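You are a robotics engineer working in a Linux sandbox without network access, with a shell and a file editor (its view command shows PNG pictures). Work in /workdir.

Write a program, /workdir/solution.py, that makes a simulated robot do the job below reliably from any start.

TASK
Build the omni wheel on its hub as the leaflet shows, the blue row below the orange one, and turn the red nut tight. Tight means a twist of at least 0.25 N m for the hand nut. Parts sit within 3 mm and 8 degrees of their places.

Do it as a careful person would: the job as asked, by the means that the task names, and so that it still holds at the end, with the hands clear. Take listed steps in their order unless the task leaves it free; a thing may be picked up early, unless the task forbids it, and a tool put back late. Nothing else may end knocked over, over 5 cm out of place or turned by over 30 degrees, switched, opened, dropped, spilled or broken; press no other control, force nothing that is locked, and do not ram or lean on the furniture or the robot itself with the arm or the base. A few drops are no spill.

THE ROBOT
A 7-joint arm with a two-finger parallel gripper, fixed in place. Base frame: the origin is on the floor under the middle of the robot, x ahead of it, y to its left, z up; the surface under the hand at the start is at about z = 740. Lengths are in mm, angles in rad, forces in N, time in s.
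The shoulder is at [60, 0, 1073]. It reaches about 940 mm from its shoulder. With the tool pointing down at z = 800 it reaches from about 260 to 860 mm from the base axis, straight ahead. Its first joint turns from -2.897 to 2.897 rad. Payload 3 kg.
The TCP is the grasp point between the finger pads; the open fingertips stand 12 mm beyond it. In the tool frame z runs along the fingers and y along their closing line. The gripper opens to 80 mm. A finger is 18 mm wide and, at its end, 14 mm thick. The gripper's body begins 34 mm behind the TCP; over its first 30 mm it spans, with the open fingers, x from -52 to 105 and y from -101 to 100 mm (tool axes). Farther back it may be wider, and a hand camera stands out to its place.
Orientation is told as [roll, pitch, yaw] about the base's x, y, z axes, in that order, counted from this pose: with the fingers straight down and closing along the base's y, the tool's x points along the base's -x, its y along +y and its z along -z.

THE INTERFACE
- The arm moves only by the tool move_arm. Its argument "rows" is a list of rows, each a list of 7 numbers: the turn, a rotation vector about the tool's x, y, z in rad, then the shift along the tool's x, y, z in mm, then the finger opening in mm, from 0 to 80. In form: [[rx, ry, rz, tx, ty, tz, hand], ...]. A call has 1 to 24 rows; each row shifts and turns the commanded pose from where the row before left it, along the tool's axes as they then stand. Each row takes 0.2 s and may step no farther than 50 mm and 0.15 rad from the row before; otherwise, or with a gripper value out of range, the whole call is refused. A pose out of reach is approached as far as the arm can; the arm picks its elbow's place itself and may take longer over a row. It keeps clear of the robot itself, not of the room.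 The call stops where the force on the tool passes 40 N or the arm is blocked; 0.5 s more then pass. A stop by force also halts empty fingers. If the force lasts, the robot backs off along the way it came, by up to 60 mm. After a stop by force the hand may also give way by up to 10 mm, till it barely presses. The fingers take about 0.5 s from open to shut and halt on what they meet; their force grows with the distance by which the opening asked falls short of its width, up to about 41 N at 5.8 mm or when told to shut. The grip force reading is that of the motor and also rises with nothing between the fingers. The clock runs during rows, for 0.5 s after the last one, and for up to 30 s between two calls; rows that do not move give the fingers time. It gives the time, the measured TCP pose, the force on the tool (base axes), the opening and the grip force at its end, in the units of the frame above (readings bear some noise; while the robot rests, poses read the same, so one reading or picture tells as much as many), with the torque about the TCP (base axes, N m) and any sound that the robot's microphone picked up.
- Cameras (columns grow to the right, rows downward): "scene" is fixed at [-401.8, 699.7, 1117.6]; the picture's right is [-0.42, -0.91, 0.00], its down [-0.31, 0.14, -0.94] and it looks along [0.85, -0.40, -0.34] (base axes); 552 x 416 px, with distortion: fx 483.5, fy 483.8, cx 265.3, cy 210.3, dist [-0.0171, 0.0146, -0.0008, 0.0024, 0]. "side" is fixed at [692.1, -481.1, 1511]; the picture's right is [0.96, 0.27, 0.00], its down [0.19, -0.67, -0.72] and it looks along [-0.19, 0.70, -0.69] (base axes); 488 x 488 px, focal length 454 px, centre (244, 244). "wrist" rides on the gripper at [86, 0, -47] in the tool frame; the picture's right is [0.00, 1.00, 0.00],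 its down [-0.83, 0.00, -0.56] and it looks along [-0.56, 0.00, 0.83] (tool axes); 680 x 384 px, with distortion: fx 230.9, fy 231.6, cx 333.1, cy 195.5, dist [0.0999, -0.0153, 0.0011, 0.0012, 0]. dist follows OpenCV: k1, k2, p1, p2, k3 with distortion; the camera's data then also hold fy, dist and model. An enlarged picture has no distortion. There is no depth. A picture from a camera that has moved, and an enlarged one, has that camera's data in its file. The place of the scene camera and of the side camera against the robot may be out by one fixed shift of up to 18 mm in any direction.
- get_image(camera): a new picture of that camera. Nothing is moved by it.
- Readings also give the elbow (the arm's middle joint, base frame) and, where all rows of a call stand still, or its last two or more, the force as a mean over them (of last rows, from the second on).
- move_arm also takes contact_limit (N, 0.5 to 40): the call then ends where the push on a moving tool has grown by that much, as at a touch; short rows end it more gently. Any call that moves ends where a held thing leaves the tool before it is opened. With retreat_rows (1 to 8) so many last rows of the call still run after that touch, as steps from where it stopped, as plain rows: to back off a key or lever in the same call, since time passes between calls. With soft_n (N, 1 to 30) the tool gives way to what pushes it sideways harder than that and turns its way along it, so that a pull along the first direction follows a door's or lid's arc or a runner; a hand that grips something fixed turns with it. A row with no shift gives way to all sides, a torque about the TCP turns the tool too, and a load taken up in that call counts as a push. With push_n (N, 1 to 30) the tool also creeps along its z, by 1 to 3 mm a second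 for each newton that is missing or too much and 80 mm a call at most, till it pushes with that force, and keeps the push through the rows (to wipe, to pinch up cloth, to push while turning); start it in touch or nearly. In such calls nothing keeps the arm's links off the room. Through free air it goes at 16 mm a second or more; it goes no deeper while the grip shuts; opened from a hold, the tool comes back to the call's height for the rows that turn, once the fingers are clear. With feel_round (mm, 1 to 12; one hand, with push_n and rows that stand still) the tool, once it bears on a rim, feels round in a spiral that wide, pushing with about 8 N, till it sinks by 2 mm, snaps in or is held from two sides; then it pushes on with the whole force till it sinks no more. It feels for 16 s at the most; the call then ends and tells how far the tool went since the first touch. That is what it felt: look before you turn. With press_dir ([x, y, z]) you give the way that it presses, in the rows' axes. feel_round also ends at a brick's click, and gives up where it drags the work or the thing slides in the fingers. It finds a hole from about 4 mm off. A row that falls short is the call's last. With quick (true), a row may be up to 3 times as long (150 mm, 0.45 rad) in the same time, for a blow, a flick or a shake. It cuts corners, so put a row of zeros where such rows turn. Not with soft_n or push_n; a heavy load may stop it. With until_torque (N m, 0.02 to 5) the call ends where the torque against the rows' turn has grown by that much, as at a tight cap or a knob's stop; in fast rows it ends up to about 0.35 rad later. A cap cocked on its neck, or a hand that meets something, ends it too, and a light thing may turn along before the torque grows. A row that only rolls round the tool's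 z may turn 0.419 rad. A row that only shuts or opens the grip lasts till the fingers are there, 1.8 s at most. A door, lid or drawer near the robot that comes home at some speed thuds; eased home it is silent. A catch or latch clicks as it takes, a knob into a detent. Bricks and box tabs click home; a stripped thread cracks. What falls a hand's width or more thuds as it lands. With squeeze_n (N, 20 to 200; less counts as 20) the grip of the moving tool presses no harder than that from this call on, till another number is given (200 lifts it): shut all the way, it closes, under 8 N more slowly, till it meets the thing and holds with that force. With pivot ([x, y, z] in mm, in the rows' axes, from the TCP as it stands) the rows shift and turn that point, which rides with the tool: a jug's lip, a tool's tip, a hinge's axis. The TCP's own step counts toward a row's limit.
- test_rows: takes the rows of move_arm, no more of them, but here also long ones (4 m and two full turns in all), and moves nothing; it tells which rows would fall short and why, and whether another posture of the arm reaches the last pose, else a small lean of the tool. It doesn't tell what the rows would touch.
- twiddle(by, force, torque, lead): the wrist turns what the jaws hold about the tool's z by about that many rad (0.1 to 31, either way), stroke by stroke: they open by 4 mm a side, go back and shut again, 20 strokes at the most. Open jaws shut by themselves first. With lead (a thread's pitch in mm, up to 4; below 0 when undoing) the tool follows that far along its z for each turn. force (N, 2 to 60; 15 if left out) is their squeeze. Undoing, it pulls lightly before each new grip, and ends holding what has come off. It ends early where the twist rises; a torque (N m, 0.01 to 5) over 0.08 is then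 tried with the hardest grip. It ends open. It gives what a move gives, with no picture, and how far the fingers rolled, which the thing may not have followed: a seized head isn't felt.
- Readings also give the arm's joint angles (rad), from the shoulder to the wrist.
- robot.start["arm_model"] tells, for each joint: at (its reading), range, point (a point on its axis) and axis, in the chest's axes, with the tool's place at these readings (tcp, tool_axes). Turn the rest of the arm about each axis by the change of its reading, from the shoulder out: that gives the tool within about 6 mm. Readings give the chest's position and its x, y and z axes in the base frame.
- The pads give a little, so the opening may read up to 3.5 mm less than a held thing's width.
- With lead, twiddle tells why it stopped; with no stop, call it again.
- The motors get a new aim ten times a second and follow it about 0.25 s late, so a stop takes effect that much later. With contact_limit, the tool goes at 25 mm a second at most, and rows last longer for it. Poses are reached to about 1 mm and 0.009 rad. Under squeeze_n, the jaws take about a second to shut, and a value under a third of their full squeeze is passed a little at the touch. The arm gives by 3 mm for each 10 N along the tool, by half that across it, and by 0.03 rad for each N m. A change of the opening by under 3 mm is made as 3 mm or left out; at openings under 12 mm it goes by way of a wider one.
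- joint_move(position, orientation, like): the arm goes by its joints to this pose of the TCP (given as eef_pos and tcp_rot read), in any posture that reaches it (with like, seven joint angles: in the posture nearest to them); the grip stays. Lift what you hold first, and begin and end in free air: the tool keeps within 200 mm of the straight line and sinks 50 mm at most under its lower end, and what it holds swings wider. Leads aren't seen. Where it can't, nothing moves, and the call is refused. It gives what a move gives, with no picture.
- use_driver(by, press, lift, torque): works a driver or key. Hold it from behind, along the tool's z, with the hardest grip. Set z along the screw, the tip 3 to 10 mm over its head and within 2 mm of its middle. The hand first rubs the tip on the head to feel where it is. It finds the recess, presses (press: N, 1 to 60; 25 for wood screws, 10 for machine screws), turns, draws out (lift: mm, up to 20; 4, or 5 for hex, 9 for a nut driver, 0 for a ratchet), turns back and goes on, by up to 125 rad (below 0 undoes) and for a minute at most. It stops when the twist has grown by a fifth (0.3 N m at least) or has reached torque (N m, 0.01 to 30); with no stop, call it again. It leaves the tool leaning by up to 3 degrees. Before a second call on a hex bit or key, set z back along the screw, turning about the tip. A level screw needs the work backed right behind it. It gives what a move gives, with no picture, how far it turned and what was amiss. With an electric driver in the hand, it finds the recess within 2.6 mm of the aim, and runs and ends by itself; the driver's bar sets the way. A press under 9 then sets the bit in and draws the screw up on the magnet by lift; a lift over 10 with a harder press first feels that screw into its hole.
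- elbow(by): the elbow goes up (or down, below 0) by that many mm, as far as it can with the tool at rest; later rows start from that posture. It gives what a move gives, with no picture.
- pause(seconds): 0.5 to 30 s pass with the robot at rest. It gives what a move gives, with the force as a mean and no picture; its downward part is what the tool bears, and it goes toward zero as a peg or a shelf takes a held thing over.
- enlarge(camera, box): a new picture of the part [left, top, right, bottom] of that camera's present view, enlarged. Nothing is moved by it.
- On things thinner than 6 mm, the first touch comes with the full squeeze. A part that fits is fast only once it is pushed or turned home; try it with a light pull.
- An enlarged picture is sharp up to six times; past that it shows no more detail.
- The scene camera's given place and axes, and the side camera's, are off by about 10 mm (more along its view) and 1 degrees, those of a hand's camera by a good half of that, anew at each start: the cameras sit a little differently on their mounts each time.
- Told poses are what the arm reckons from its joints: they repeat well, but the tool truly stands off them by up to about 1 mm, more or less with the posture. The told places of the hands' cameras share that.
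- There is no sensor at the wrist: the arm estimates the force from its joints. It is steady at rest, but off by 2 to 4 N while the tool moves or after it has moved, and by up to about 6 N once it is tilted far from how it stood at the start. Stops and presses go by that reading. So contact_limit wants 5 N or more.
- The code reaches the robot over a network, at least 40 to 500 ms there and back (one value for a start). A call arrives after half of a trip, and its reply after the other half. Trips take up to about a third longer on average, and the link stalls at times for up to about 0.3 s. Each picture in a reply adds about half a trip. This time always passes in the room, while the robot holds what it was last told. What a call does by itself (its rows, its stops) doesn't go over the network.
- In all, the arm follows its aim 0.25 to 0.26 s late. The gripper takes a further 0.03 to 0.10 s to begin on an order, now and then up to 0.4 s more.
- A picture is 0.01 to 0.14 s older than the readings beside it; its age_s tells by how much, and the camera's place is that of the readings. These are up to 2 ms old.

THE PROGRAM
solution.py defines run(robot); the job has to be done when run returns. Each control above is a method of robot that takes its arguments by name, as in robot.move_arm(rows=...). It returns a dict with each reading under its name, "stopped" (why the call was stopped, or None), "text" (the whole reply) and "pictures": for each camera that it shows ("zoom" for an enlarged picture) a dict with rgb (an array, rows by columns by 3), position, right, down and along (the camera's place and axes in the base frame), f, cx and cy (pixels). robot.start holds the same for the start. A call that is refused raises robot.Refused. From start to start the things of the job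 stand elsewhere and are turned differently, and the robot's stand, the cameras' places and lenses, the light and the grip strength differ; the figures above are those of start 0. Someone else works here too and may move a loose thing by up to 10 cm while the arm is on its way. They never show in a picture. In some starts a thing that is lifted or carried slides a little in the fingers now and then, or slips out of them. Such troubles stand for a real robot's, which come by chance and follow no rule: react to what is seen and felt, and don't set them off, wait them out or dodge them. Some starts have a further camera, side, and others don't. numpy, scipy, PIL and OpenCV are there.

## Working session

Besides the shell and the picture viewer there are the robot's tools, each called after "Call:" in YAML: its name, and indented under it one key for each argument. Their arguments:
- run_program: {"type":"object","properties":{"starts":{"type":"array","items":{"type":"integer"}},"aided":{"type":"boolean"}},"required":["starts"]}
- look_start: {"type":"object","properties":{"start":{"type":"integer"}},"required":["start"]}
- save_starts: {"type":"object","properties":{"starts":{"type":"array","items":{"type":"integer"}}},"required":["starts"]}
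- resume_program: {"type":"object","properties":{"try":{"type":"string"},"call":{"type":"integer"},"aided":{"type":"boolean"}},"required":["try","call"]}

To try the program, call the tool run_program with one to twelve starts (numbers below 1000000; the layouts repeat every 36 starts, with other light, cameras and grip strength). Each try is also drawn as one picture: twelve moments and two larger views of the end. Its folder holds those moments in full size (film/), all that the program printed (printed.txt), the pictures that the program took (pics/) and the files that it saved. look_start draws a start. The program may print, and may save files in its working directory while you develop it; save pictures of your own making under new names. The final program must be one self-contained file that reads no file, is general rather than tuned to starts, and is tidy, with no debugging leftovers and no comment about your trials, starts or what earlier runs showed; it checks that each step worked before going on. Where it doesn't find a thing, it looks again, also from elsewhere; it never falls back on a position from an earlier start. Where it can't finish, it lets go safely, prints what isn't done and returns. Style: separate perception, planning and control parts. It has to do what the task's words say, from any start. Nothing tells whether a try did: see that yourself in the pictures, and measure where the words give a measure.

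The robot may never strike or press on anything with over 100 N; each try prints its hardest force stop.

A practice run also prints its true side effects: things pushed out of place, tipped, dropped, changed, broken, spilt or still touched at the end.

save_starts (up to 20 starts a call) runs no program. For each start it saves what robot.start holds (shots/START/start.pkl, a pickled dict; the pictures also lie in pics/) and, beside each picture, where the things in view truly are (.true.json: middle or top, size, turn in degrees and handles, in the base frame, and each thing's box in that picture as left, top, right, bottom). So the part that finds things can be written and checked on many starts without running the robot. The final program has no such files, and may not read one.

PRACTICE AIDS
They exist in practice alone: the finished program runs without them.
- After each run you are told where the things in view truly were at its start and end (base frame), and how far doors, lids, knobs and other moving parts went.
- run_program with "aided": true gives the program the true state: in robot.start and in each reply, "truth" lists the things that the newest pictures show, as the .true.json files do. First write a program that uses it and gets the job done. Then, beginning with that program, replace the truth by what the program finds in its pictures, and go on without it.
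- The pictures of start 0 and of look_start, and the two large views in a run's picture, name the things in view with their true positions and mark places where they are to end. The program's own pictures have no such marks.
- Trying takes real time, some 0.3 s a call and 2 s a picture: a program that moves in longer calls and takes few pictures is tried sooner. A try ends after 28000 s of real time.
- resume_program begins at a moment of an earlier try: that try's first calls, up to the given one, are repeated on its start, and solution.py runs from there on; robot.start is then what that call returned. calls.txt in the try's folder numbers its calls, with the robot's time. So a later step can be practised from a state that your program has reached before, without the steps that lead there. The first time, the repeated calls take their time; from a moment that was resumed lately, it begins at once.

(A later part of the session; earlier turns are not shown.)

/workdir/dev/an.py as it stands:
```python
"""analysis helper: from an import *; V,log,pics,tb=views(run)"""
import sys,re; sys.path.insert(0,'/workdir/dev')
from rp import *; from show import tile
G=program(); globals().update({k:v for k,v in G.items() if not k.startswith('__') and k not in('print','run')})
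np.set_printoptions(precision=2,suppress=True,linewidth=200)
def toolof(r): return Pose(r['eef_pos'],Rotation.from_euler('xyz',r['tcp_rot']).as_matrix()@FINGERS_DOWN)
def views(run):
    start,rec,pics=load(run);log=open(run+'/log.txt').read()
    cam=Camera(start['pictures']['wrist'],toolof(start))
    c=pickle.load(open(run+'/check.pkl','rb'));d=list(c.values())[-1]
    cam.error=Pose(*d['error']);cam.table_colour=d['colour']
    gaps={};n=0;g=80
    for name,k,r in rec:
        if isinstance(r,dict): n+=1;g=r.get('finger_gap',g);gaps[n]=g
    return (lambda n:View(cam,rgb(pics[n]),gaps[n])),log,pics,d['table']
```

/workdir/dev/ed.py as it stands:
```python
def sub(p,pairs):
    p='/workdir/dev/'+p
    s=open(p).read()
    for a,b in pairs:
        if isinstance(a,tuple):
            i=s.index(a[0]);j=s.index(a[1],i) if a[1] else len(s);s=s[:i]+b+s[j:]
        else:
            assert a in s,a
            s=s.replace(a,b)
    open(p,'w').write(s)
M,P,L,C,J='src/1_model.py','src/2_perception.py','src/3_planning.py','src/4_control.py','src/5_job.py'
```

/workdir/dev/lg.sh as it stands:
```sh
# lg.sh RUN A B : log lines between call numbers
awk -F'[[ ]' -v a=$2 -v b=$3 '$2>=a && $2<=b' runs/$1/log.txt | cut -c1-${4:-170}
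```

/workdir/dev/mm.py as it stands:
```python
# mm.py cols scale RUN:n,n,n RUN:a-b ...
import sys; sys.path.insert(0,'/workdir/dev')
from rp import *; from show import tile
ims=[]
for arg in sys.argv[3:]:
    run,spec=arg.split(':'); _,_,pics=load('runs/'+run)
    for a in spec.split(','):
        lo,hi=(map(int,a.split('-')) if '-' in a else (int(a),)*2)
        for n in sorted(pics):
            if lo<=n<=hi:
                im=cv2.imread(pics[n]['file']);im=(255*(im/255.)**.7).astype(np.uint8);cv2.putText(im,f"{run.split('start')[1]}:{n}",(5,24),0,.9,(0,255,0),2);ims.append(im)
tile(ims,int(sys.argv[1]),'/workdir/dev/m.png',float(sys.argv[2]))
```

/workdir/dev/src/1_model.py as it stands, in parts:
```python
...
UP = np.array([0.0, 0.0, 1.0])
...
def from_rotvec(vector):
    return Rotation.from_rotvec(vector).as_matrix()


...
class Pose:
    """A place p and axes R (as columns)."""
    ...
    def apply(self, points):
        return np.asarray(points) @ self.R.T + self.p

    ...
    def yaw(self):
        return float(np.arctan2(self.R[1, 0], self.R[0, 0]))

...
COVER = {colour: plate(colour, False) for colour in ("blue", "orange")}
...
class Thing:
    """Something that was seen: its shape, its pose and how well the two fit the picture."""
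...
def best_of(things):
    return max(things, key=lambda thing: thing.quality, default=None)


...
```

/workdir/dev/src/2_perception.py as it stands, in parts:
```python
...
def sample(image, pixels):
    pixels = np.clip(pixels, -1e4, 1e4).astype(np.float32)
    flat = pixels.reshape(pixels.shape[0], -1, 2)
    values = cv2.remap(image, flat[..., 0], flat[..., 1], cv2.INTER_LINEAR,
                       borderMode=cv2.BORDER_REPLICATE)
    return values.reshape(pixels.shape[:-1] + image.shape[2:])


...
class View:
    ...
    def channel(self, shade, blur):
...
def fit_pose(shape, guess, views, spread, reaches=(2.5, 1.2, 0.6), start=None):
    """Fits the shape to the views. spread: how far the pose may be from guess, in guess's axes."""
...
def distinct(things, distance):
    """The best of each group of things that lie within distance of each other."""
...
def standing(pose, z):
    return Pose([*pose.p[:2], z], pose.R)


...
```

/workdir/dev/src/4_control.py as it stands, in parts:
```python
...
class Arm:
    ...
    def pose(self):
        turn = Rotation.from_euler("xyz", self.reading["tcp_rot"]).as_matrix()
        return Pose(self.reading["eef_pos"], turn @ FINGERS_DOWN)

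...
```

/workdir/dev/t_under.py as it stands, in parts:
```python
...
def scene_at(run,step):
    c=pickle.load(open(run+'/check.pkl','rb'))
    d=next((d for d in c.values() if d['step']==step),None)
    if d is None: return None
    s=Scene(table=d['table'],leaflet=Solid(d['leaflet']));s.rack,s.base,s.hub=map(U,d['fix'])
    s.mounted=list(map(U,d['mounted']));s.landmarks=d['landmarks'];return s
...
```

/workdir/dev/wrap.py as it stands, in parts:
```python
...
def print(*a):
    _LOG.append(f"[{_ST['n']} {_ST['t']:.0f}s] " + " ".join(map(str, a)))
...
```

```bash
cd /workdir && sh dev/lg.sh 029_start324 318 345 200 | cut -c1-200; sh dev/lg.sh 029_start328 318 402 200 | cut -c1-200 | grep -v "held \["; python dev/mm.py 3 0.8 029_start324:325-336 029_start328:322-327,393-398; grep -n "^def \|^class " dev/src/2_perception.py
```

```text
[319 403s]   feel short 0.8 [181.1 559.8 755.5] [-1.4, 0.4, -0.4]
[321 406s]  picked final=True gap 57.0 open 74 tilt 0 hand [ 0.   0.  14.5] yaw -150
[322 406s]   held [-0.  -0.3 15. ] moved [-0.6 -0.3 -0.2] turn [-0.2 -0.4 -0.7] q 0.84
[324 411s]   stop: stopped in row 11: the held thing left the tool; the commanded pose is now the measured on [505.5, 309.4, 875.7] [-1.4, 1.3, -0.1] 0.0
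[324 411s] Trying again: a move was cut short (stopped in row 11: the held thing left the tool; the commanded pose is now the measured one).
[334 419s] ONHUB blueCover [505.8 307.8 780. ] yaw 75.7 tilt 0.1 q 0.21 dz -8.1 dyaw -0.1
[319 404s]   feel short 4.7 [400.6 414.1 812.2] [-1.6, -3.3, 13.1]
[326 410s] ONHUB blueCover [400.1 413.6 790.9] yaw -45.0 tilt 2.3 q 0.94 dz 2.8 dyaw -0.8
[326 410s] Trying again: the plate is caught on the hub.
[335 420s]  measured blueCover [400.  413.7 791.1] yaw -45.1 tilt 2.2 q 0.76
[337 423s]   feel short 0.5 [438.1 403.6 808.1] [-0.4, -2.0, 4.1]
[339 426s]  picked final=False gap 11.8 open 24 tilt 6 hand [35.1 20.2 15.6] yaw 30
[342 431s]   feel short 0.5 [211.7 452.4 756.8] [0.0, 0.3, 3.0]
[344 433s]  released blueCover [177.  432.4 741.2] yaw 0.2 tilt 0.4 q 0.00
[353 440s]  measured blueCover [177.5 432.  740.5] yaw 0.1 tilt 0.0 q 0.86
[355 443s]   feel short 0.6 [178.1 432.3 755.1] [0.1, -0.7, 3.2]
[357 446s]  picked final=True gap 56.8 open 74 tilt 0 hand [ 0.   0.  14.5] yaw 30
[365 458s]   feel short 0.6 [400.  413.3 834.8] [-0.8, -0.5, 3.1]
[369 463s]   stop: stopped in row 8: the force on the tool changed by as much as was asked; the commanded pos [399.8, 414.4, 807.2] [-0.2, -1.4, 4.2] 56.8
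[369 463s]   feel short 2.3 [399.8 414.4 807.2] [-0.2, -1.4, 4.2]
[371 466s]  released blueCover [399.  414.2 792.2] yaw -44.3 tilt 0.3 q 0.00
[377 471s] ONHUB blueCover [399.9 413.8 791. ] yaw -44.2 tilt 2.3 q 0.90 dz 2.9 dyaw 0.1
[380 477s]   stop: stopped in row 13: the force on the tool changed by as much as was asked; the commanded po [400.7, 413.7, 812.9] [-1.8, -0.7, 3.7] 34.7
[380 477s]   feel short 5.3 [400.7 413.7 812.9] [-1.8, -0.7, 3.7]
[387 482s] ONHUB blueCover [400.  414.1 790.7] yaw -44.1 tilt 2.1 q 0.91 dz 2.6 dyaw 0.2
[390 488s]   feel short 4.6 [399.9 413.5 812.3] [-2.9, -4.8, 12.1]
[397 494s] ONHUB blueCover [400.  414.1 790.8] yaw -43.9 tilt 2.3 q 0.92 dz 2.7 dyaw 0.3
[397 494s] Trying again: the plate is caught on the hub.
7:def ramp(values, zero, one):
11:def sample(image, pixels):
19:def told_frame(picture):
24:def project(lens, points):
36:class Camera:
58:class View:
122:def refreshed(views):
130:def trace(shape, pose, view):
144:def edge_strength(view, shade, pixels, normals, width):
152:class Matches:
164:def match_edges(shape, pose, view, reach):
193:def fit_pose(shape, guess, views, spread, reaches=(2.5, 1.2, 0.6), start=None):
216:def search_pose(shape, guess, view, spans, step):
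236:def on_table(shift=10.0, lift=0.5, turn=0.3):
244:def upright(roller_pose, up=UP):
251:def has_slots(thing):
265:def calibrate(camera, sightings, table):
293:def sight_plate(closeups):
306:def table_colour(views, plates):
317:def evidence(view, what):
335:def match_outline(view, scene, what, rings, z, period, least, cell=2.0, band=8.0):
375:def distinct(things, distance):
384:def standing(pose, z):
388:def is_on_bench(thing, scene):
399:def spot_plates(view, scene, colour):
407:def plates_in(views, scene):
412:def identify_plate(rough):
419:def locate_flat(thing, views, span=0.0):
431:def spot_nuts(view, scene):
437:def seek_roller(view, centres, span, tilts=(0.0,)):
446:def first_good(fits, enough=0.85):
456:def behind_rails(view, scene, point):
465:def locate_roller(guess, views, scene):
481:def is_black(roller):
490:def pin_pairs(view, scene, fixture):
504:def spot_rollers(view, scene, farthest):
522:def spot_strays(views, scene, level, free_seats):
538:def fit_in_depth(guess, views):
549:def locate(thing, views, scene):
555:def facing(view, scene, point):
565:def lines_up(sighting, thing):
572:def update_scene(scene, view, farthest=400.0):
602:def holds_pins(carrier, slot, view):
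615:def is_seated(carrier, slot, view):
624:def is_pushed_down(carrier, point, view):
632:def locate_on_hub(shape, place, views, scene):
641:def is_home(part, place):
645:def locate_held(held, view):
667:def spot_base(views, scene):
675:def locate_hub(base, view):
683:def spot_rack(views, scene):
694:def locate_rack(guess, view, span):
702:def follow_rack(scene, view):
714:def print_points(views, table, leeway):
735:def leaflet_edge(views, foot, across, slope, printed):
751:def find_leaflet(views, table, leeway):
```

View /workdir/dev/m.png

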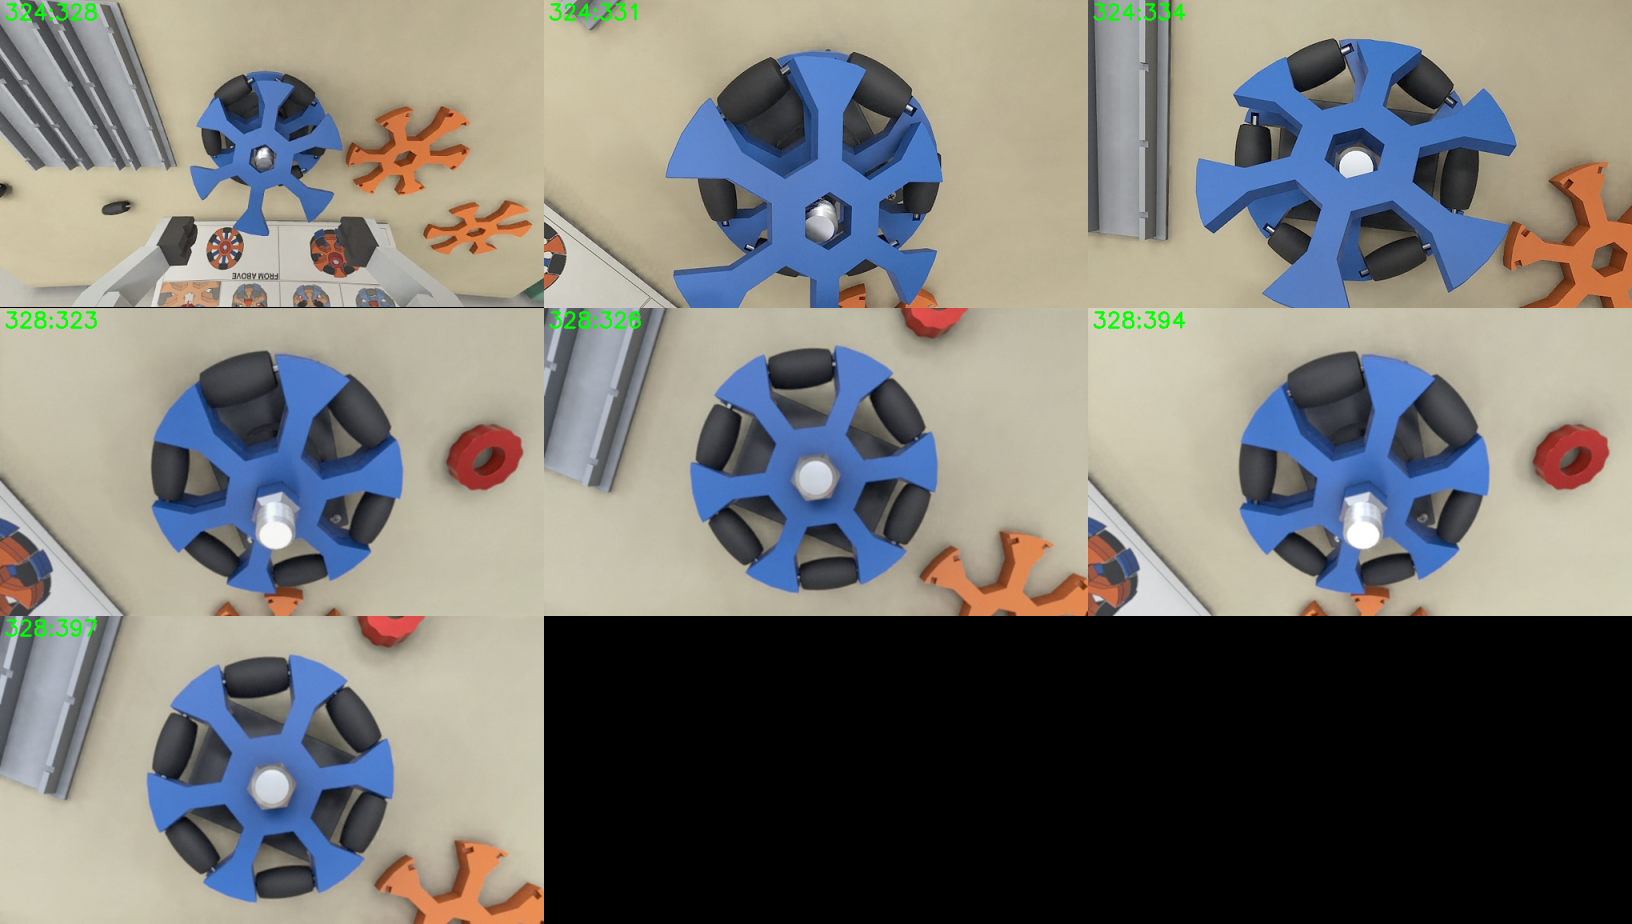

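```bash
cd /workdir && sh dev/lg.sh 029_start328 276 318 200 | cut -c1-170 | grep -v "measured\|picked"; echo ...; sh dev/lg.sh 029_start328 398 452 200 | cut -c1-170 | grep -v "held \[\|measured"; grep -h "ONHUB .*Cover" runs/02[2-9]_start*/log.txt | awk '{for(i=1;i<=NF;i++) if($i=="dz") print $(i+1)}' | sort -n | uniq -c | tr '\n' ';'
```

```text
[278 348s] ONHUB blueCarrier [400.3 413.4 774.6] yaw 15.8 tilt 0.2 q 0.92 dz 0.1 dyaw 0.0
[278 348s] SEAT 0 True off [-1.  -0.4 -0. ] axle 0.0 q 0.96
[278 348s] SEAT 1 True off [ 0.6 -0.4 -0. ] axle 0.2 q 0.90
[278 348s] SEAT 2 True off [ 1.  -0.3 -0. ] axle 0.0 q 0.92
[278 348s] SEAT 3 True off [ 1.  -0.2 -0. ] axle -0.0 q 0.94
[278 348s] SEAT 4 True off [ 0.4 -0.5 -0. ] axle -0.4 q 0.88
[278 348s] SEAT 5 True off [ 0.7 -0.6 -0. ] axle 0.0 q 0.98
[278 348s] strays 
[278 348s] STEP 4 the blue cover cpu 60
[286 363s]   feel short 0.4 [ 31.1 637.9 754.6] [0.3, -0.8, 3.0]
[289 366s]   held [-1.   0.3 14.2] moved [-0.9  0.3 -0.3] turn [-0.2 -0.4 -0. ] q 0.72
[292 370s]   held [-1.   0.2 14.2] moved [-0.  -0.2 -0. ] turn [-0.2 -0.1 -0.2] q 0.74
[294 373s]   feel short 0.4 [398.8 413.  834.5] [-0.8, -0.9, 1.9]
[298 379s]   feel short 2.0 [398.7 413.1 807.3] [-0.5, -1.0, 7.9]
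[300 382s]  released blueCover [399.3 413.7 793.1] yaw -44.1 tilt 0.6 q 0.00
[306 388s] ONHUB blueCover [399.7 413.  790.9] yaw -45.1 tilt 2.4 q 0.94 dz 2.8 dyaw -0.9
[309 394s]   stop: stopped in row 13: the force on the tool changed by as much as was asked; the commanded po [400.4, 415.0, 812.6] [0.0, -0.5, 3.7] 34.7
[309 394s]   feel short 5.2 [400.4 415.  812.6] [0.0, -0.5, 3.7]
[316 399s] ONHUB blueCover [399.7 413.3 790.7] yaw -45.1 tilt 2.2 q 0.90 dz 2.6 dyaw -0.8
...
[408 507s]   feel short 0.8 [438.4 403.5 808.7] [-0.1, -0.4, 2.7]
[410 509s]  picked final=False gap 11.8 open 24 tilt 6 hand [35.1 20.2 15.6] yaw 30
[413 514s]   feel short 1.4 [192.1 452.5 758.6] [1.4, -0.5, 5.1]
[415 517s]  released blueCover [156.8 432.1 742.9] yaw -0.0 tilt 0.7 q 0.00
[426 527s]   feel short 0.6 [157.1 432.6 755.3] [-0.9, -0.9, 2.7]
[428 530s]  picked final=True gap 56.8 open 74 tilt 0 hand [ 0.   0.  14.5] yaw 30
[434 539s]   feel short 0.9 [399.6 413.8 836.7] [0.6, -1.7, 2.9]
[438 544s]   stop: stopped in row 8: the force on the tool changed by as much as was asked; the commanded pos [399.8, 413.6, 805.8] [0.0, -1.7, 3.9] 56.8
[438 544s]   feel short 0.4 [399.8 413.6 805.8] [0.0, -1.7, 3.9]
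[440 547s]  released blueCover [399.3 413.4 788.4] yaw -43.9 tilt 0.1 q 0.00
[446 552s] ONHUB blueCover [400.2 413.4 787.9] yaw -44.1 tilt 0.2 q 0.95 dz -0.2 dyaw 0.2
[446 552s] STEP 5 the orange carrier cpu 74
      1 -8.1;      1 -0.6;      1 -0.5;      5 -0.3;     10 -0.2;      6 -0.1;      6 -0.0;      1 0.0;     11 0.1;      7 0.2;      9 0.3;      5 0.4;      3 0.5;      1 0.6;      1 2.5;      4 2.6;      1 2.7;      2 2.8;      1 2.9;      1 3.0;      1 3.4;
```

```bash
cd /workdir && sed -n 128,250p dev/src/2_perception.py; sed -n 384,435p dev/src/2_perception.py; sed -n 536,665p dev/src/2_perception.py
```

```text
# ---- Exact poses: a shape's outline is laid on the edges in the pictures ----

def trace(shape, pose, view):
    """The outline's points, pixels, normals in the picture and pixel motion per mm along these."""
    local, tangents, outward, side = shape.contour(pose.inv().apply(view.eye))
    points = pose.apply(local)
    pixels = view.project(points)
    jacobian = np.stack([view.project(points + 0.01 * e) - pixels for e in np.eye(3)], -1) / 0.01
    run = np.einsum("nij,nj->ni", jacobian, tangents @ pose.R.T)
    normals = unit(run[:, ::-1] * [1, -1])
    slope = np.einsum("ni,nij->nj", normals, jacobian)
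    sign = np.sign((slope * (outward @ pose.R.T)).sum(1, keepdims=True))
    keep = (sample(view.clear, pixels) > 0.99) & (sign[:, 0] != 0)
    return local[keep], pixels[keep], (normals * sign)[keep], (slope * sign)[keep], side[keep]


def edge_strength(view, shade, pixels, normals, width):
    """By how much the channel falls across the pixels, along the normals."""
    width = 2 ** (round(2 * np.log2(max(width, 1.0))) / 2)
    image = view.channel(shade, width / 1.5)
    return sample(image, pixels - width * normals) - sample(image, pixels + width * normals)


@dataclass
class Matches:
    """Outline points (shape's frame), each with the plane of sight in which its edge was seen."""
    points: np.ndarray
    normals: np.ndarray
    offsets: np.ndarray
    sought: int
    pixel: float

    def misses(self, pose):
        return (pose.apply(self.points) * self.normals).sum(1) - self.offsets


def match_edges(shape, pose, view, reach):
    """Seeks the edge for each outline point, up to reach mm to either side."""
    local, pixels, normals, slope, side = trace(shape, pose, view)
    scale = np.linalg.norm(slope, axis=1)
    pixel = 1 / np.median(scale) if len(scale) else 1.0
    reach = max(reach, 2.5 * pixel)
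    keep = (side < 0.8 * pixel) | (side > 1.2 * reach)    # else the side's foot could be mistaken
    if keep.sum() < 8:
        return Matches(np.zeros((0, 3)), np.zeros((0, 3)), np.zeros(0), 0, pixel)
    local, pixels, normals, slope, scale = (a[keep] for a in (local, pixels, normals, slope, scale))
    glossy = shape is ROLLER and pixel < 0.25   # from close by, its rim may outshine what is behind
    width = min(reach / pixel / 4, 2.8 if glossy else np.inf)
    count = round(3 * reach / pixel / width)
    steps = np.linspace(-1, 1, 2 * count + 1)
    track = pixels[:, None] + steps[:, None] * reach / pixel * normals[:, None]
    strength = edge_strength(view, shape.shade, track, normals[:, None], width)
    strength = np.maximum(strength, -0.7 * strength) if glossy else strength
    best = 1 + np.argmax((strength * (1 - 0.4 * steps ** 2))[:, 1:-1], 1)
    rows = np.arange(len(best))
    before, peak, after = (strength[rows, best + i] for i in (-1, 0, 1))
    fine = np.clip(0.5 * (before - after) / np.minimum(before - 2 * peak + after, -1e-9), -1, 1)
    shift = (steps[best] + fine / count) * reach / pixel / scale
    found = (peak > 0.04) & (peak > 1.25 * strength.min(1)) & (np.abs(fine) < 1)
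    found &= sample(view.clear, track[rows, best]) > 0.99
    planes = unit(slope)
    offsets = (pose.apply(local) * planes).sum(1) + shift
    return Matches(local[found], planes[found], offsets[found], len(best), pixel)


def fit_pose(shape, guess, views, spread, reaches=(2.5, 1.2, 0.6), start=None):
    """Fits the shape to the views. spread: how far the pose may be from guess, in guess's axes."""
    pose, prior = start or guess, np.kron(np.eye(2), guess.R.T) / np.reshape(spread, (6, 1))
    for reach in reaches:
        matches = [match_edges(shape, pose, view, reach) for view in views]
        for _ in range(5):
            normal = prior.T @ prior
            pull = normal @ np.r_[pose.p - guess.p, to_rotvec(pose.R @ guess.R.T)]
            for match in matches:
                miss = match.misses(pose)
                weight = 1 / (1 + (miss / max(reach / 2.5, match.pixel)) ** 2) ** 2
                weight *= 40 / max(match.sought, 40) / max(0.08, 0.4 * match.pixel) ** 2
                rows = np.c_[match.normals, np.cross(match.points @ pose.R.T, match.normals)]
                normal = normal + rows.T @ (rows * weight[:, None])
                pull = pull + rows.T @ (miss * weight)
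            step = -np.linalg.solve(normal, pull)
            pose = Pose(pose.p + step[:3], from_rotvec(step[3:]) @ pose.R)
    leeway = min(0.45, 0.6 * reaches[-1] + 0.1)
    quality = min((np.abs(match.misses(pose)) < max(leeway, 0.8 * match.pixel)).sum()
                  / max(match.sought, shape.least_seen) for match in matches)
    return Thing(shape, pose, float(quality), views[-1])


def search_pose(shape, guess, view, spans, step):
    """The shape where it has the best contrast, on a grid of shifts and turns in guess's axes."""
    local, _, normals, slope, _ = trace(shape, guess, view)
    if len(local) < 8:
        return Thing(shape, guess)
    thin = max(1, len(local) // (30 if shape is ROLLER else 70))
    share = min(1.0, len(local) / shape.least_seen)
    local, normals = local[::thin], normals[::thin]
    sizes = np.r_[[step] * 3, [step / shape.radius] * 3]
    counts = np.ceil(np.array(spans) / sizes).astype(int)
    grid = np.mgrid[tuple(slice(-n, n + 1) for n in counts)].reshape(6, -1).T * sizes
    turns = from_rotvec(grid[:, 3:])
    pixels = view.project(guess.apply(local @ turns.transpose(0, 2, 1) + grid[:, None, :3]))
    width = 0.8 * step * np.median(np.linalg.norm(slope, axis=1))
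    strength = np.clip(edge_strength(view, shape.shade, pixels, normals, width), -0.1, 0.45)
    contrast = (strength * sample(view.clear, pixels)).mean(1) * share
    best = np.argmax(contrast)
    return Thing(shape, guess @ Pose(grid[best, :3], turns[best]), float(contrast[best]), view)


def on_table(shift=10.0, lift=0.5, turn=0.3):
    """The spread of a thing that lies flat."""
    return shift, shift, lift, 0.002, 0.002, turn


ANY_ROLLER_POSE = 10.0, 10.0, 5.0, 0.01, 0.15, 0.3


def upright(roller_pose, up=UP):
    """The same roller, rolled about its axle until its z axis is nearest to up."""
    axle = roller_pose.R[:, 0]
    side = unit(np.cross(up, axle))
    return Pose(roller_pose.p, np.c_[axle, side, np.cross(axle, side)])


def standing(pose, z):
    return Pose([*pose.p[:2], z], pose.R)


def is_on_bench(thing, scene):
    """Whether the table, or the rack or the hub's base on it, shows round the thing."""
    if any(flat_distance(thing.pose.p, fixture.pose.p) < fixture.shape.radius
           for fixture in filter(None, (scene.rack, scene.base))):
        return True
    ring = thing.pose.p + at_height(regular(36, thing.shape.radius + 15), -thing.shape.rest)
    colours = sample(thing.view.colour, thing.view.project(ring)) + 0.02
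    table = (np.ptp(np.log(colours), axis=1) < 0.16) & (colours.mean(1) > 0.4)
    return table.mean() > 0.3 and 150 < flat_distance(thing.pose.p, SHOULDER) < 1050


def spot_plates(view, scene, colour):
    """The plates of one colour that lie on the table, roughly, and all taken for covers."""
    shape = COVER[colour]
    return [Thing(shape, standing(pose, scene.table), score, view)
            for score, pose in match_outline(view, scene, colour, shape.rings, scene.table + 9,
                                             SECTOR, 0.45, cell=3.0, band=14.0)]


def plates_in(views, scene):
    return distinct([plate for view in views for colour in COVER
                     for plate in spot_plates(view, scene, colour)], 60)


def identify_plate(rough):
    """The plate exactly, as a carrier or a cover."""
    view, colour = rough.view, rough.shape.shade
    fits = [locate_flat(Thing(kind[colour], rough.pose), [view], 7.0) for kind in (CARRIER, COVER)]
    return fits[0] if has_slots(fits[0]) else fits[1]


def locate_flat(thing, views, span=0.0):
    """A plate's or nut's exact pose. It is taken to lie flat unless the views show otherwise."""
    shape, guess = thing.shape, thing.pose
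    spans = span, span, 0, 0, 0, span / shape.radius
    start = search_pose(shape, guess, views[0], spans, 1.5).pose
    found = fit_pose(shape, guess, views, on_table(lift=0.5 * len(views)), start=start)
    if found.quality < 0.6:
        tilted = fit_pose(shape, guess, views, (10, 10, 8, 0.1, 0.1, 0.3), (5, 3, 2, 1, 0.6), start)
        found = tilted if tilted.quality > found.quality + 0.2 else found
    return found


def spot_nuts(view, scene):
    matches = match_outline(view, scene, "red", NUT.rings[:1], scene.table + 12, 0.1, 0.5)
    return [locate_flat(Thing(NUT, standing(pose, scene.floor(pose.p))), [view], 6.0)
            for _, pose in matches]



def fit_in_depth(guess, views):
    """A roller in any pose: fitted to the first view, then moved in depth to suit the rest."""
    spread = 10, 10, 10, 0.01, 0.3, 0.3
    pose = fit_pose(ROLLER, guess, views[:1], spread, (4, 2.5, 1.2)).pose
    sight = unit(pose.p - views[0].eye)
    guesses = [Pose(pose.p + depth * sight, pose.R) for depth in range(-15, 16, 3)]
    rough = best_of(search_pose(ROLLER, guess, views[-1], [0] * 6, 3.0) for guess in guesses)
    found = fit_pose(ROLLER, rough.pose, views, spread, (4, 2.5, 1.2, 0.6))
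    return replace(found, pose=upright(found.pose))


def locate(thing, views, scene):
    if thing.shape is ROLLER:
        return locate_roller(thing.pose, views, scene)
    return locate_flat(thing, views)


def facing(view, scene, point):
    """The view without the parts of the wheel that may hide, or pass for, a thing at point."""
    if scene.hub is None:
        return view
    above = [thing for thing in scene.mounted if thing.shape is ROLLER
             or thing.pose.p[2] > point[2]]
    hub = scene.hub.solids()
    return view.without(solids_of(above) + (hub if point[2] < scene.hub.pose.p[2] else hub[:2]))


def lines_up(sighting, thing):
    """Whether the sighting may be of the thing, for one view tells little of depth."""
    off, sight = thing.pose.p - sighting.pose.p, unit(sighting.pose.p - sighting.view.eye)
    return (sighting.shape is thing.shape and np.linalg.norm(off) < 45
            and np.linalg.norm(np.cross(off, sight)) < 8)


def update_scene(scene, view, farthest=400.0):
    """Enters the loose things that the view shows, and strikes out those that are gone."""
    low = facing(view, scene, scene.table * UP)
    follow_rack(scene, low)
    seen = spot_rollers(low, scene, farthest) + spot_nuts(low, scene)
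    seen += [identify_plate(rough) for colour in COVER for rough in spot_plates(low, scene, colour)
             if rough.range < farthest]
    seen = [thing for thing in seen if thing.range < farthest and thing.quality > 0.55
            and is_on_bench(thing, scene)]
    for known in list(scene.loose):
        twins = [thing for thing in seen if thing.shape.shade == known.shape.shade
                 and flat_distance(thing.pose.p, known.pose.p) < max(16, 0.6 * known.shape.radius)]
        seen = [thing for thing in seen if thing not in twins]
        distance = np.linalg.norm(known.pose.p - view.eye)
        if twins and (distance < 300 or distance < known.range):
            known.become(twins[0])
        elif not twins and distance < 330:
            is_low = known.pose.p[2] < scene.table + 30
            open_view = low if is_low else facing(view, scene, known.pose.p)
            if open_view.shows(known.cloud()).mean() > 0.6:
                again = locate(known, [open_view], scene)
                if again.quality < 0.5 or np.linalg.norm(again.pose.p - known.pose.p) > 12:
                    scene.loose.remove(known)
                else:
                    known.become(again)
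    for thing in sorted(seen, key=lambda thing: 0.02 * thing.pose.p[2] - thing.quality):
        if not any(lines_up(thing, other) for other in scene.loose):
            scene.loose.append(thing)


def holds_pins(carrier, slot, view):
    """Whether both ends of a seat show grey; an empty slot shows the carrier's own colour."""
    def tint(points):
        r, _, b = sample(view.colour, view.project(points)).T + 0.02
        return np.log(r / b) + 0.25     # about 0 for grey, which is bluer than the table

    top = carrier.pose.apply(carrier.shape.points - 2.0 * carrier.shape.outward)
    own = np.median(tint(top[view.shows(top)]))
    pin = np.array(list(itertools.product((21.0, 21.7, 22.4), (-0.8, 0.0, 0.8), [1.8])))
    return all(tint(roller_seat(carrier, slot).apply(pin * [end, 1, 1])).mean() / own < 0.5
               for end in (1, -1))


def is_seated(carrier, slot, view):
    """Whether the view from above shows a roller in the seat, with its pins in the slots."""
    seat = roller_seat(carrier, slot)
    found = fit_pose(ROLLER, seat, [view], (10, 10, 0.02, 0.01, 0.001, 0.3))
    off = seat.inv() @ found.pose
    return (found.quality > 0.3 and (np.abs(off.p[:2]) < [2.6, 1.4]).all()
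            and abs(off.R[1, 0]) < 3.0 * DEG and holds_pins(carrier, slot, view))


def is_pushed_down(carrier, point, view):
    """Whether the view shows the carrier tipped down at the point."""
    spread = 1, 1, 5, 0.1, 0.1, 0.04
    found = fit_pose(carrier.shape, carrier.pose, [view], spread, (4, 2.5, 1.2, 0.6))
    moved = (found.pose @ carrier.pose.inv()).apply(point) - point
    return found.quality < 0.4 or moved[2] < -1.6


def locate_on_hub(shape, place, views, scene):
    """A plate or nut on the hub: in its place, caught higher up, or the one that lies below."""
    views = [view.without(scene.hub.solids()[:2]) for view in views]
    spans = 0, 0, 30, 0, 0, shape.period / 2
    rough = search_pose(shape, place.raised(20), views[-1], spans, 1.5).pose
    starts = [place, search_pose(shape, rough, views[0], (0, 0, 8, 0, 0, 0), 1.0).pose]
    return best_of(fit_pose(shape, start, views, (2, 2, 10, 0.03, 0.03, 0.1)) for start in starts)


def is_home(part, place):
    return part.pose.p[2] < place.p[2] + 1.6 and part.pose.tilt < 1.0 * DEG


def locate_held(held, view):
    """Where the thing in the fingers is now, in the tool's frame.

    It may have slid along the pads, and turned about the line along which they close.
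    """
    shape, spread, reaches = held.shape, (4, 4, 4, 0.03, 0.03, 0.03), (2.5, 1.5, 0.8, 0.5)
    if shape is ROLLER:
        shape, spread, reaches = HELD_ROLLER, (0.6, 0.5, 4, 0.01, 0.1, 0.01), (1.5, 0.8, 0.4, 0.15)
    best = fit_pose(shape, view.tool @ held.pose, [view], spread, reaches)
    for turn in both_ways(0, 4, 8, 12, 16, 20, 25, 30, 36):
        if best.quality > 0.92:
            break
        guess = view.tool @ Pose(held.pose.p, rot("y", turn * DEG) @ held.pose.R)
        across = np.abs(held.pose.R[1]) > 0.9
        start = search_pose(shape, guess, view, [*np.where(across, 0, 9), 0, 0, 0], 1.0).pose
        found = fit_pose(shape, start, [view], spread, reaches)
        best = found if found.quality > best.quality + 0.05 else best
    return Thing(held.shape, view.tool.inv() @ best.pose, best.quality, view)


# ---- The fixtures: the hub in its base, the rack and the leaflet ----
```

```bash
cd /workdir && sed -n 7,126p dev/src/2_perception.py; cat dev/xdrop.py; sed -n 1,68p dev/wrap.py | cut -c1-210
```

```text
def ramp(values, zero, one):
    return np.clip((values - zero) / (one - zero), 0, 1)


def sample(image, pixels):
    pixels = np.clip(pixels, -1e4, 1e4).astype(np.float32)
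    flat = pixels.reshape(pixels.shape[0], -1, 2)
    values = cv2.remap(image, flat[..., 0], flat[..., 1], cv2.INTER_LINEAR,
                       borderMode=cv2.BORDER_REPLICATE)
    return values.reshape(pixels.shape[:-1] + image.shape[2:])


def told_frame(picture):
    axes = np.array([picture["right"], picture["down"], picture["along"]], float).T
    return Pose(picture["position"], Rotation.from_matrix(axes).as_matrix())


def project(lens, points):
    """Pixels of points in the camera's frame; points outside its view land outside the picture."""
    x, y = np.moveaxis(points[..., :2] / np.maximum(points[..., 2:], 1e-3), -1, 0)
    k1, k2, p1, p2 = lens.get("dist", np.zeros(4))[:4]
    r2 = np.minimum(x * x + y * y, 4.0)
    gain = 1 + k1 * r2 + k2 * r2 * r2
    x, y = np.clip(x, -20, 20), np.clip(y, -20, 20)
    u = x * gain + 2 * p1 * x * y + p2 * (r2 + 2 * x * x)
    v = y * gain + p1 * (r2 + 2 * y * y) + 2 * p2 * x * y
    return np.stack([u * lens["f"] + lens["cx"], v * lens.get("fy", lens["f"]) + lens["cy"]], -1)


class Camera:
    """The wrist camera: its lens, its told mount, the error of that, and the table's colour."""

    def __init__(self, picture, tool):
        self.lens = picture
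        self.told_mount = tool.inv() @ told_frame(picture)
        self.error = Pose()
        self.table_colour = np.median(picture["rgb"].reshape(-1, 3), 0)

    @property
    def mount(self):
        return self.told_mount @ self.error

    def box_around(self, tool, points):
        """The part of the picture that shows the points, or None if it shows too little of them."""
        height, width = self.lens["rgb"].shape[:2]
        pixels = project(self.lens, (tool @ self.mount).inv().apply(points))
        low = np.maximum(pixels.min(0), 0)
        high = np.minimum(pixels.max(0), [width, height])
        return None if (high - low).min() < 16 else [int(v) for v in (*low, *high)]


class View:
    """One picture with its geometry, and its colours as multiples of the table's colour."""

    def __init__(self, camera, picture, opening):
        self.camera, self.picture, self.opening = camera, picture, opening
        self.told = told_frame(picture)
        self.tool = self.told @ camera.told_mount.inv()
        self.refresh()

    def refresh(self):
        """Takes over the camera's present calibration."""
        self.frame = self.told @ self.camera.error
        self.eye = self.frame.p
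        self.colour = (self.picture["rgb"] / self.camera.table_colour).astype(np.float32)
        self._channels = {}
        self.clear = np.ones(self.colour.shape[:2], np.float32)
        self.clear[[0, 1, -2, -1]] = self.clear[:, [0, 1, -2, -1]] = 0
        for low, high in finger_boxes(self.opening):
            corners = np.array(list(itertools.product(*zip(low - 1.0, high + 1.0))))
            self.blank(self.clear, self.tool.apply(corners))

    def project(self, points):
        return project(self.picture, self.frame.inv().apply(points))

    def rays(self, pixels):
        lens = self.picture
        matrix = np.array([[lens["f"], 0, lens["cx"]], [0, lens.get("fy", lens["f"]), lens["cy"]],
                           [0, 0, 1]], float)
        flat = cv2.undistortPoints(np.array(pixels, float)[:, None], matrix,
                                   np.array(lens.get("dist", np.zeros(5)), float))
        return unit(at_height(flat[:, 0], 1.0) @ self.frame.R.T)

    def blank(self, mask, corners):
        """Zeroes the mask where the convex body with these corners shows."""
        steps = np.linspace(0, 1, 7)[:, None, None, None]
        points = (corners[:, None] * steps + corners * (1 - steps)).reshape(-1, 3)
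        points = self.frame.inv().apply(points)
        points = points[points[:, 2] > 0.15 * np.linalg.norm(points, axis=1)]
        if len(points) > 2:
            hull = cv2.convexHull(project(self.picture, points).round().astype(np.int32))
            cv2.fillConvexPoly(mask, hull, 0)

    def without(self, solids):
        """The same view with these bodies masked out."""
        view = copy.copy(self)
        view.clear = self.clear.copy()
        for solid in solids:
            self.blank(view.clear, solid.corners)
        return view

    def shows(self, points):
        return sample(self.clear, self.project(points)) > 0.99

    def channel(self, shade, blur):
        if (shade, blur) not in self._channels:
            r, g, b = np.moveaxis(self.colour, -1, 0)
            image = {"blue": lambda: (b - r) / 1.5, "orange": lambda: r - (g + b) / 2,
                     "red": lambda: r - 2 * g, "bright": lambda: (r + g + b) / 4,
                     "dark": lambda: -np.sqrt((r + g + b) / 1.5),
                     "grey": lambda: 2 * (b - r) / (b + r + 0.1)}[shade]()
            self._channels[shade, blur] = cv2.GaussianBlur(image, (0, 0), blur)
        return self._channels[shade, blur]


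def refreshed(views):
    for view in views:
        view.refresh()
    return views


import random as _rnd
def _drop(a, shape):
    b, arm, sc = a.bench, a.arm, a.scene
    b.fetch(shape); b.look_at_held()
    place = a.place_for(shape); rise = sc.hub.pose.p[2] + SHAFT_LENGTH + 6 - place.p[2]
    pose = next(plan_threadings(sc, place, b.held, arm.aim))
    route = b.way_to((pose @ b.held.pose.inv()).raised(rise + 14))
    poses = [p for x, y in zip([arm.aim] + route, route) for p in between(x, y, 48.0, 0.145)]
    k = min(len(poses) - 2, _rnd.randint(1, 3)); gap = arm.gap
    rows = arm._rows(poses[:k + 2])
    for r in rows[k:]: r[6] = gap + 12
    arm.reading = arm.robot.move_arm(rows=rows); arm.aim = arm.pose
    print("DROP", _name(shape), k, len(poses), arm.pose.p)
    arm.fingers(0); b.recover()
    print("AFTER", "; ".join(_f(t) for t in b.lying(shape)))
def _droptest(a):
    _rnd.seed(int(a.scene.hub.pose.p[0] * 10))
    for shape in [NUT] * 4 + [COVER["blue"], CARRIER["orange"], NUT, NUT]:
        a.retry(_drop, a, shape, tries=3)
_old_steps = _steps
_steps = lambda a: _old_steps(a)[:1] + [("drop", lambda: _droptest(a)), ("end", lambda: None)]


# ---- development wrapper ----
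import pickle as _pk, traceback as _tb, time as _tm
np.set_printoptions(linewidth=200, suppress=True, precision=1)
_LOG, _REC, _ST = [], [], dict(n=0, t=0.0)
_print = print
def print(*a):
    _LOG.append(f"[{_ST['n']} {_ST['t']:.0f}s] " + " ".join(map(str, a)))
def _f(t):
    if t is None: return "None"
    return f"{_name(t.shape)} {t.pose.p} yaw {t.pose.yaw/DEG:.1f} tilt {t.pose.tilt/DEG:.1f} q {t.quality:.2f}"
def _name(s):
    for n, x in (("roller", ROLLER), ("heldroller", HELD_ROLLER), ("nut", NUT), ("hub", HUB), ("base", HUB_BASE), ("rack", RACK)):
        if s is x: return n
    return s.shade + ("Carrier" if s.height > 10 else "Cover")
class _Spy:
    def __init__(s, robot):
        s._r, s.start, s.Refused = robot, robot.start, robot.Refused
        for p in s.start["pictures"].values(): p["n"] = 0
    def __getattr__(s, name):
        def call(**k):
            try: r = getattr(s._r, name)(**k)
            except s.Refused as e:
                _REC.append((name, k, str(e))); print("REFUSED", name, e); raise
            _ST["n"] += 1; _ST["t"] = r.get("t", _ST["t"])
            for p in r.get("pictures", {}).values(): p["n"] = _ST["n"]
            _REC.append((name, k, {a: ({c: {x: y for x, y in p.items() if x != "rgb"} for c, p in b.items()} if a == "pictures" else b) for a, b in r.items()}))
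            if r.get("stopped"): print("  stop:", r["stopped"][:90], r["eef_pos"], r["ft_force"], r["finger_gap"])
            if name == "test_rows" and "short" in r["text"]: print("  test:", r["text"][:130])
            if "sound" in r: print("  sound:", r["sound"])
            return r
        return call
def _spy(owner, name, fmt):
    old = owner[name] if isinstance(owner, dict) else getattr(owner, name)
    def new(*a, **k):
        r = old(*a, **k)
        m = fmt(r, *a, **k)
        if m: print(m)
        return r
    if isinstance(owner, dict): owner[name] = new
    else: setattr(owner, name, new)
_G = globals()
_spy(_G, "calibrate", lambda r, c, u, t=None: f"calib {len(u)} {_f(r)} err {c.error.p} {1000*to_rotvec(c.error.R)} res {max(np.abs(x.pose.p-r.pose.p).max() for x in u):.1f} colour {c.table_colour}")
_spy(_G, "find_leaflet", lambda r, *a: f"leaflet {r and r.corners[:3].ravel()}")
_spy(_G, "locate_hub", lambda r, b, v: f"{_f(r)} | {_f(b)}")
_spy(_G, "spot_rack", lambda r, *a: _f(r))
_spy(_G, "locate_held", lambda r, h, v: f"  held {r.pose.p} moved {r.pose.p-h.pose.p} turn {to_rotvec(r.pose.R@h.pose.R.T)/DEG} q {r.quality:.2f}")
_spy(Bench, "measure", lambda r, s, t, v: f" measured {r} {_f(t)} fit {_ST['fit'].quality:.2f}" if not r else f" measured {_f(t)}")
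_spy(Bench, "pick", lambda r, s, t: " gone" if not r else f" picked final={s.grasp.final} gap {s.arm.gap} open {s.grasp.opening:.0f} tilt {s.arm.pose.tilt/DEG:.0f} hand {s.grasp.hand.p} yaw {s.grasp.hand.yaw/DE
_spy(Bench, "release", lambda r, s, sp: f" released {_f(r)}")
_spy(Assembly, "clear_hub", lambda r, s: "stock " + "; ".join(f"{_name(t.shape)} {t.pose.p.round()} {t.quality:.2f}" for t in s.scene.loose))
_spy(_G, "locate_on_hub", lambda r, sh, pl, v, sc: f"ONHUB {_f(r)} dz {r.pose.p[2]-pl.p[2]:.1f} dyaw {wrap(r.pose.yaw-pl.yaw,SECTOR)/DEG:.1f}")
_spy(_G, "spot_strays", lambda r, *a: "strays " + "; ".join(map(_f, r)))
_spy(_G, "is_pushed_down", lambda r, c, p, v: f"  {'MISS' if r else 'in'} dz {((_ST['fit'].pose@c.pose.inv()).apply(p)-p)[2]:.1f} q {_ST['fit'].quality:.2f} kin {(Pose(p, min((roller_seat(c,k) for k in range(6)
_spy(Bench, "__init__", lambda r, s, a: _ST.update(b=s))
_spy(Bench, "unwind", lambda r, s: f"UNWIND {s.arm.reading['joint angles']}")
_spy(Arm, "twist", lambda r, s, *k: f"TWIST {r} {s.reading['moment']} {s.reading['tcp_rot']} {s.gap} {s.reading['grip_force']}")
_spy(Arm, "spin", lambda r, s, *k: f"TWIDDLE {s.reading['fingers rolled']} {r} {s.pose.p} {s.reading['moment']} {s.reading['joint angles']}")
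_spy(Arm, "feel_round", lambda r, s, *k: f"FEELROUND {s.pose.p} {s.reading['text'].split('chest axes')[1][60:]!r}")
_spy(Arm, "feel", lambda r, s, *k: f"  feel short {r:.1f} {s.pose.p} {s.reading['ft_force']}")
_spy(_G, "fit_pose", lambda r, *a, **k: _ST.update(fit=r))
_spy(Assembly, "remeasure", lambda r, s, *a: f"  carrier {s.plates[-1].pose.p} {s.plates[-1].pose.yaw/DEG:.2f} q {_ST['fit'].quality:.2f}")
_spy(_G, "is_seated", lambda r, c, k, v: f"SEAT {k} {r} off {(roller_seat(c,k).inv()@_ST['fit'].pose).p} axle {(roller_seat(c,k).inv()@_ST['fit'].pose).R[1,0]/DEG:.1f} q {_ST['fit'].quality:.2f}")
_spy(_G, "holds_pins", lambda r, c, k, v: None if r else f"NOPINS {k}")
_spy(Arm, "press", lambda r, s, f: f"press {r} {s.pose.p} {s.reading['ft_force']}")
_SHAPES = {_name(s): s for s in (ROLLER, NUT, HUB, HUB_BASE, RACK, *CARRIER.values(), *COVER.values())}
_CHECK = {}
```

```bash
cd /workdir && python - <<'E'
import sys;sys.path.insert(0,'dev')
from ed import *
sub(P,[('''def seek_roller(view''','''def contrasts(shape, places, turns, views, step):
    """For many poses at once, how much more the shape's colour shows inside it than outside."""
    thin = max(1, len(shape.points) // 60)
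    points, outward = shape.points[::thin], shape.outward[::thin]
    sides = [(points + way * step * outward) @ turns.transpose(0, 2, 1) + places[:, None]
             for way in (-1, 1)]
    total = 0.0
    for view in views:
        inner, outer = map(view.project, sides)
        blur = round(0.6 * step * view.picture["f"] / np.linalg.norm(places[0] - view.eye), 1)
        image = view.channel(shape.shade, blur)
        fall = np.clip(sample(image, inner) - sample(image, outer), -0.1, 0.3)
        total += (fall * sample(view.clear, inner) * sample(view.clear, outer)).mean(1)
    return total


def spot_fallen(shape, views, near, scene):
    """A plate or the nut that lies anyhow round near, as the best of many guesses that climb."""
    random = np.random.default_rng(0)
    places = near + random.uniform((-130, -130, 0), (130, 130, 100), (30000, 3))
    turns = from_rotvec(random.normal(0, (0.2, 0.2, 0), places.shape)) @ from_rotvec(
        random.uniform(0, shape.period * UP, places.shape))
    for step, count in zip(np.geomspace(6, 1.5, 12), np.geomspace(200, 20, 12).astype(int)):
        ...


def seek_roller(view''')])
E
git status 2>/dev/null | head -1; sed -n 45,94p dev/src/1_model.py
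```

```text
def rot(axis, angle):
    """The matrix of a turn about "x", "y" or "z"."""
    i, j = {"x": (1, 2), "y": (2, 0), "z": (0, 1)}[axis]
    matrix = np.eye(3)
    matrix[i, i] = matrix[j, j] = np.cos(angle)
    matrix[j, i], matrix[i, j] = np.sin(angle), -np.sin(angle)
    return matrix


def from_rotvec(vector):
    return Rotation.from_rotvec(vector).as_matrix()


def to_rotvec(matrix):
    return Rotation.from_matrix(matrix).as_rotvec()


def unit(vectors):
    return vectors / np.maximum(np.linalg.norm(vectors, axis=-1, keepdims=True), 1e-9)


def wrap(angle, period=2 * np.pi):
    return (angle + period / 2) % period - period / 2


def both_ways(*values):
    return sorted({sign * value for value in values for sign in (1, -1)}, key=abs)


def flat_distance(a, b):
    return float(np.hypot(a[0] - b[0], a[1] - b[1]))


class Pose:
    """A place p and axes R (as columns)."""

    def __init__(self, p=(0, 0, 0), R=None):
        self.p = np.array(p, float)
        self.R = np.eye(3) if R is None else np.array(R, float)

    @classmethod
    def level(cls, x, y, z, yaw):
        return cls((x, y, z), rot("z", yaw))

    def __matmul__(self, other):
        return Pose(self.apply(other.p), self.R @ other.R)

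    def apply(self, points):
        return np.asarray(points) @ self.R.T + self.p
```

```bash
cd /workdir && python - <<'E'
import sys;sys.path.insert(0,'dev')
from ed import *
sub(P,[(('def contrasts(','def seek_roller(view'),'''def leaning_axes(guesses):
    """The axes of guesses that are given as a place, a tilt about x and y, and a yaw."""
    return from_rotvec(guesses[..., 3:] * [1, 1, 0]) @ from_rotvec(guesses[..., 3:] * UP)


def contrasts(shape, guesses, views, step):
    """For each guess, how much more the shape's colour shows inside its outline than outside."""
    thin, axes = max(1, len(shape.points) // 60), leaning_axes(guesses).transpose(0, 2, 1)
    sides = [(shape.points + way * step * shape.outward)[::thin] @ axes + guesses[:, None, :3]
             for way in (-1, 1)]
    total = 0.0
    for view in views:
        inner, outer = map(view.project, sides)
        scale = view.picture["f"] / np.linalg.norm(guesses[:, :3].mean(0) - view.eye)
        image = view.channel(shape.shade, 0.6 * step * scale)
        fall = np.clip(sample(image, inner) - sample(image, outer), -0.1, 0.3)
        total += (fall * sample(view.clear, inner) * sample(view.clear, outer)).mean(1)
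    return total


def spot_fallen(shape, views, near, scene):
    """The plate or nut, if it lies anyhow round near: many guesses climb to the best contrast."""
    random = np.random.default_rng(0)
    guesses = random.uniform((-130, -130, 0, -0.35, -0.35, 0),
                             (130, 130, 100, 0.35, 0.35, shape.period), (1, 30000, 6))
    guesses[..., :3] += near
    guesses = guesses[0, np.argsort(-contrasts(shape, guesses[0], views, 6.0))[:200]]
    for step in np.geomspace(6.0, 1.5, 16):
        sizes = step * np.array([0.5, 0.5, 0.8, *np.array([1.0, 1.0, 0.5]) / shape.radius])
        tried = guesses[:, None] + random.normal(0, sizes, (len(guesses), 40, 6))
        tried[:, 0] = guesses
        scores = contrasts(shape, tried.reshape(-1, 6), views, step).reshape(-1, 40)
        kept = np.argsort(-scores.max(1))[:int(0.93 * len(guesses))]
        guesses = tried[kept, scores[kept].argmax(1)]
    poses = [Thing(shape, Pose(guess[:3], leaning_axes(guess)), -rank)
             for rank, guess in enumerate(guesses)]
    fits = [fit_pose(shape, rough.pose, views, (10, 10, 10, 0.2, 0.2, 0.2), (4, 2.5, 1.2, 0.6))
            for rough in distinct(poses, 4.0)[:8]]
    _G["FITS"] = fits
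    known = [thing.pose.apply(thing.shape.height * UP) for thing in scene.mounted + scene.loose]
    return best_of(found for found in fits if found.quality > 0.4 and all(
        np.linalg.norm(found.pose.apply(shape.height * UP) - top) > 5 for top in known))


''')])
E
sed -n '/^def distinct/,/^def standing/p' dev/src/2_perception.py
cat > dev/t_fall.py <<'E'
from t_under import *
run='runs/029_start324'
V,log,pics,tb=views(run);s=scene_at(run,4)
for ns in ((331,334),(328,334),(328,331)):
    vs=[V(n) for n in ns];t0=time.time()
    r=spot_fallen(COVER['blue'],vs,standing(s.hub.pose,s.table).p+[20,-30,0],s)
    print(ns,G['_f'](r),round(time.time()-t0,1));print('   ',*[G['_f'](f)[10:] for f in G['FITS']],sep='\n    ')
E
python dev/t_fall.py
```

```text
def distinct(things, distance):
    """The best of each group of things that lie within distance of each other."""
    kept = []
    for thing in sorted(things, key=lambda thing: -thing.quality):
        if all(flat_distance(thing.pose.p, other.pose.p) > distance for other in kept):
            kept.append(thing)
    return kept


def standing(pose, z):
(331, 334) blueCover [504.25 305.52 831.5 ] yaw 3.1 tilt 32.9 q 0.71 2.8
   
    [504.25 305.52 831.5 ] yaw 3.1 tilt 32.9 q 0.71
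    [504.23 305.53 831.42] yaw 3.1 tilt 32.9 q 0.70
(328, 334) blueCover [504.34 305.46 830.55] yaw 3.1 tilt 32.6 q 0.86 2.5
   
    [504.34 305.46 830.55] yaw 3.1 tilt 32.6 q 0.86
    [498.4 304.8 811.5] yaw 12.4 tilt 17.7 q 0.13
(328, 331) blueCover [503.95 305.81 830.88] yaw 70.2 tilt 32.5 q 0.88 2.8
   
    [503.95 305.81 830.88] yaw 70.2 tilt 32.5 q 0.88
    [503.94 305.8  830.91] yaw 70.2 tilt 32.5 q 0.88
```

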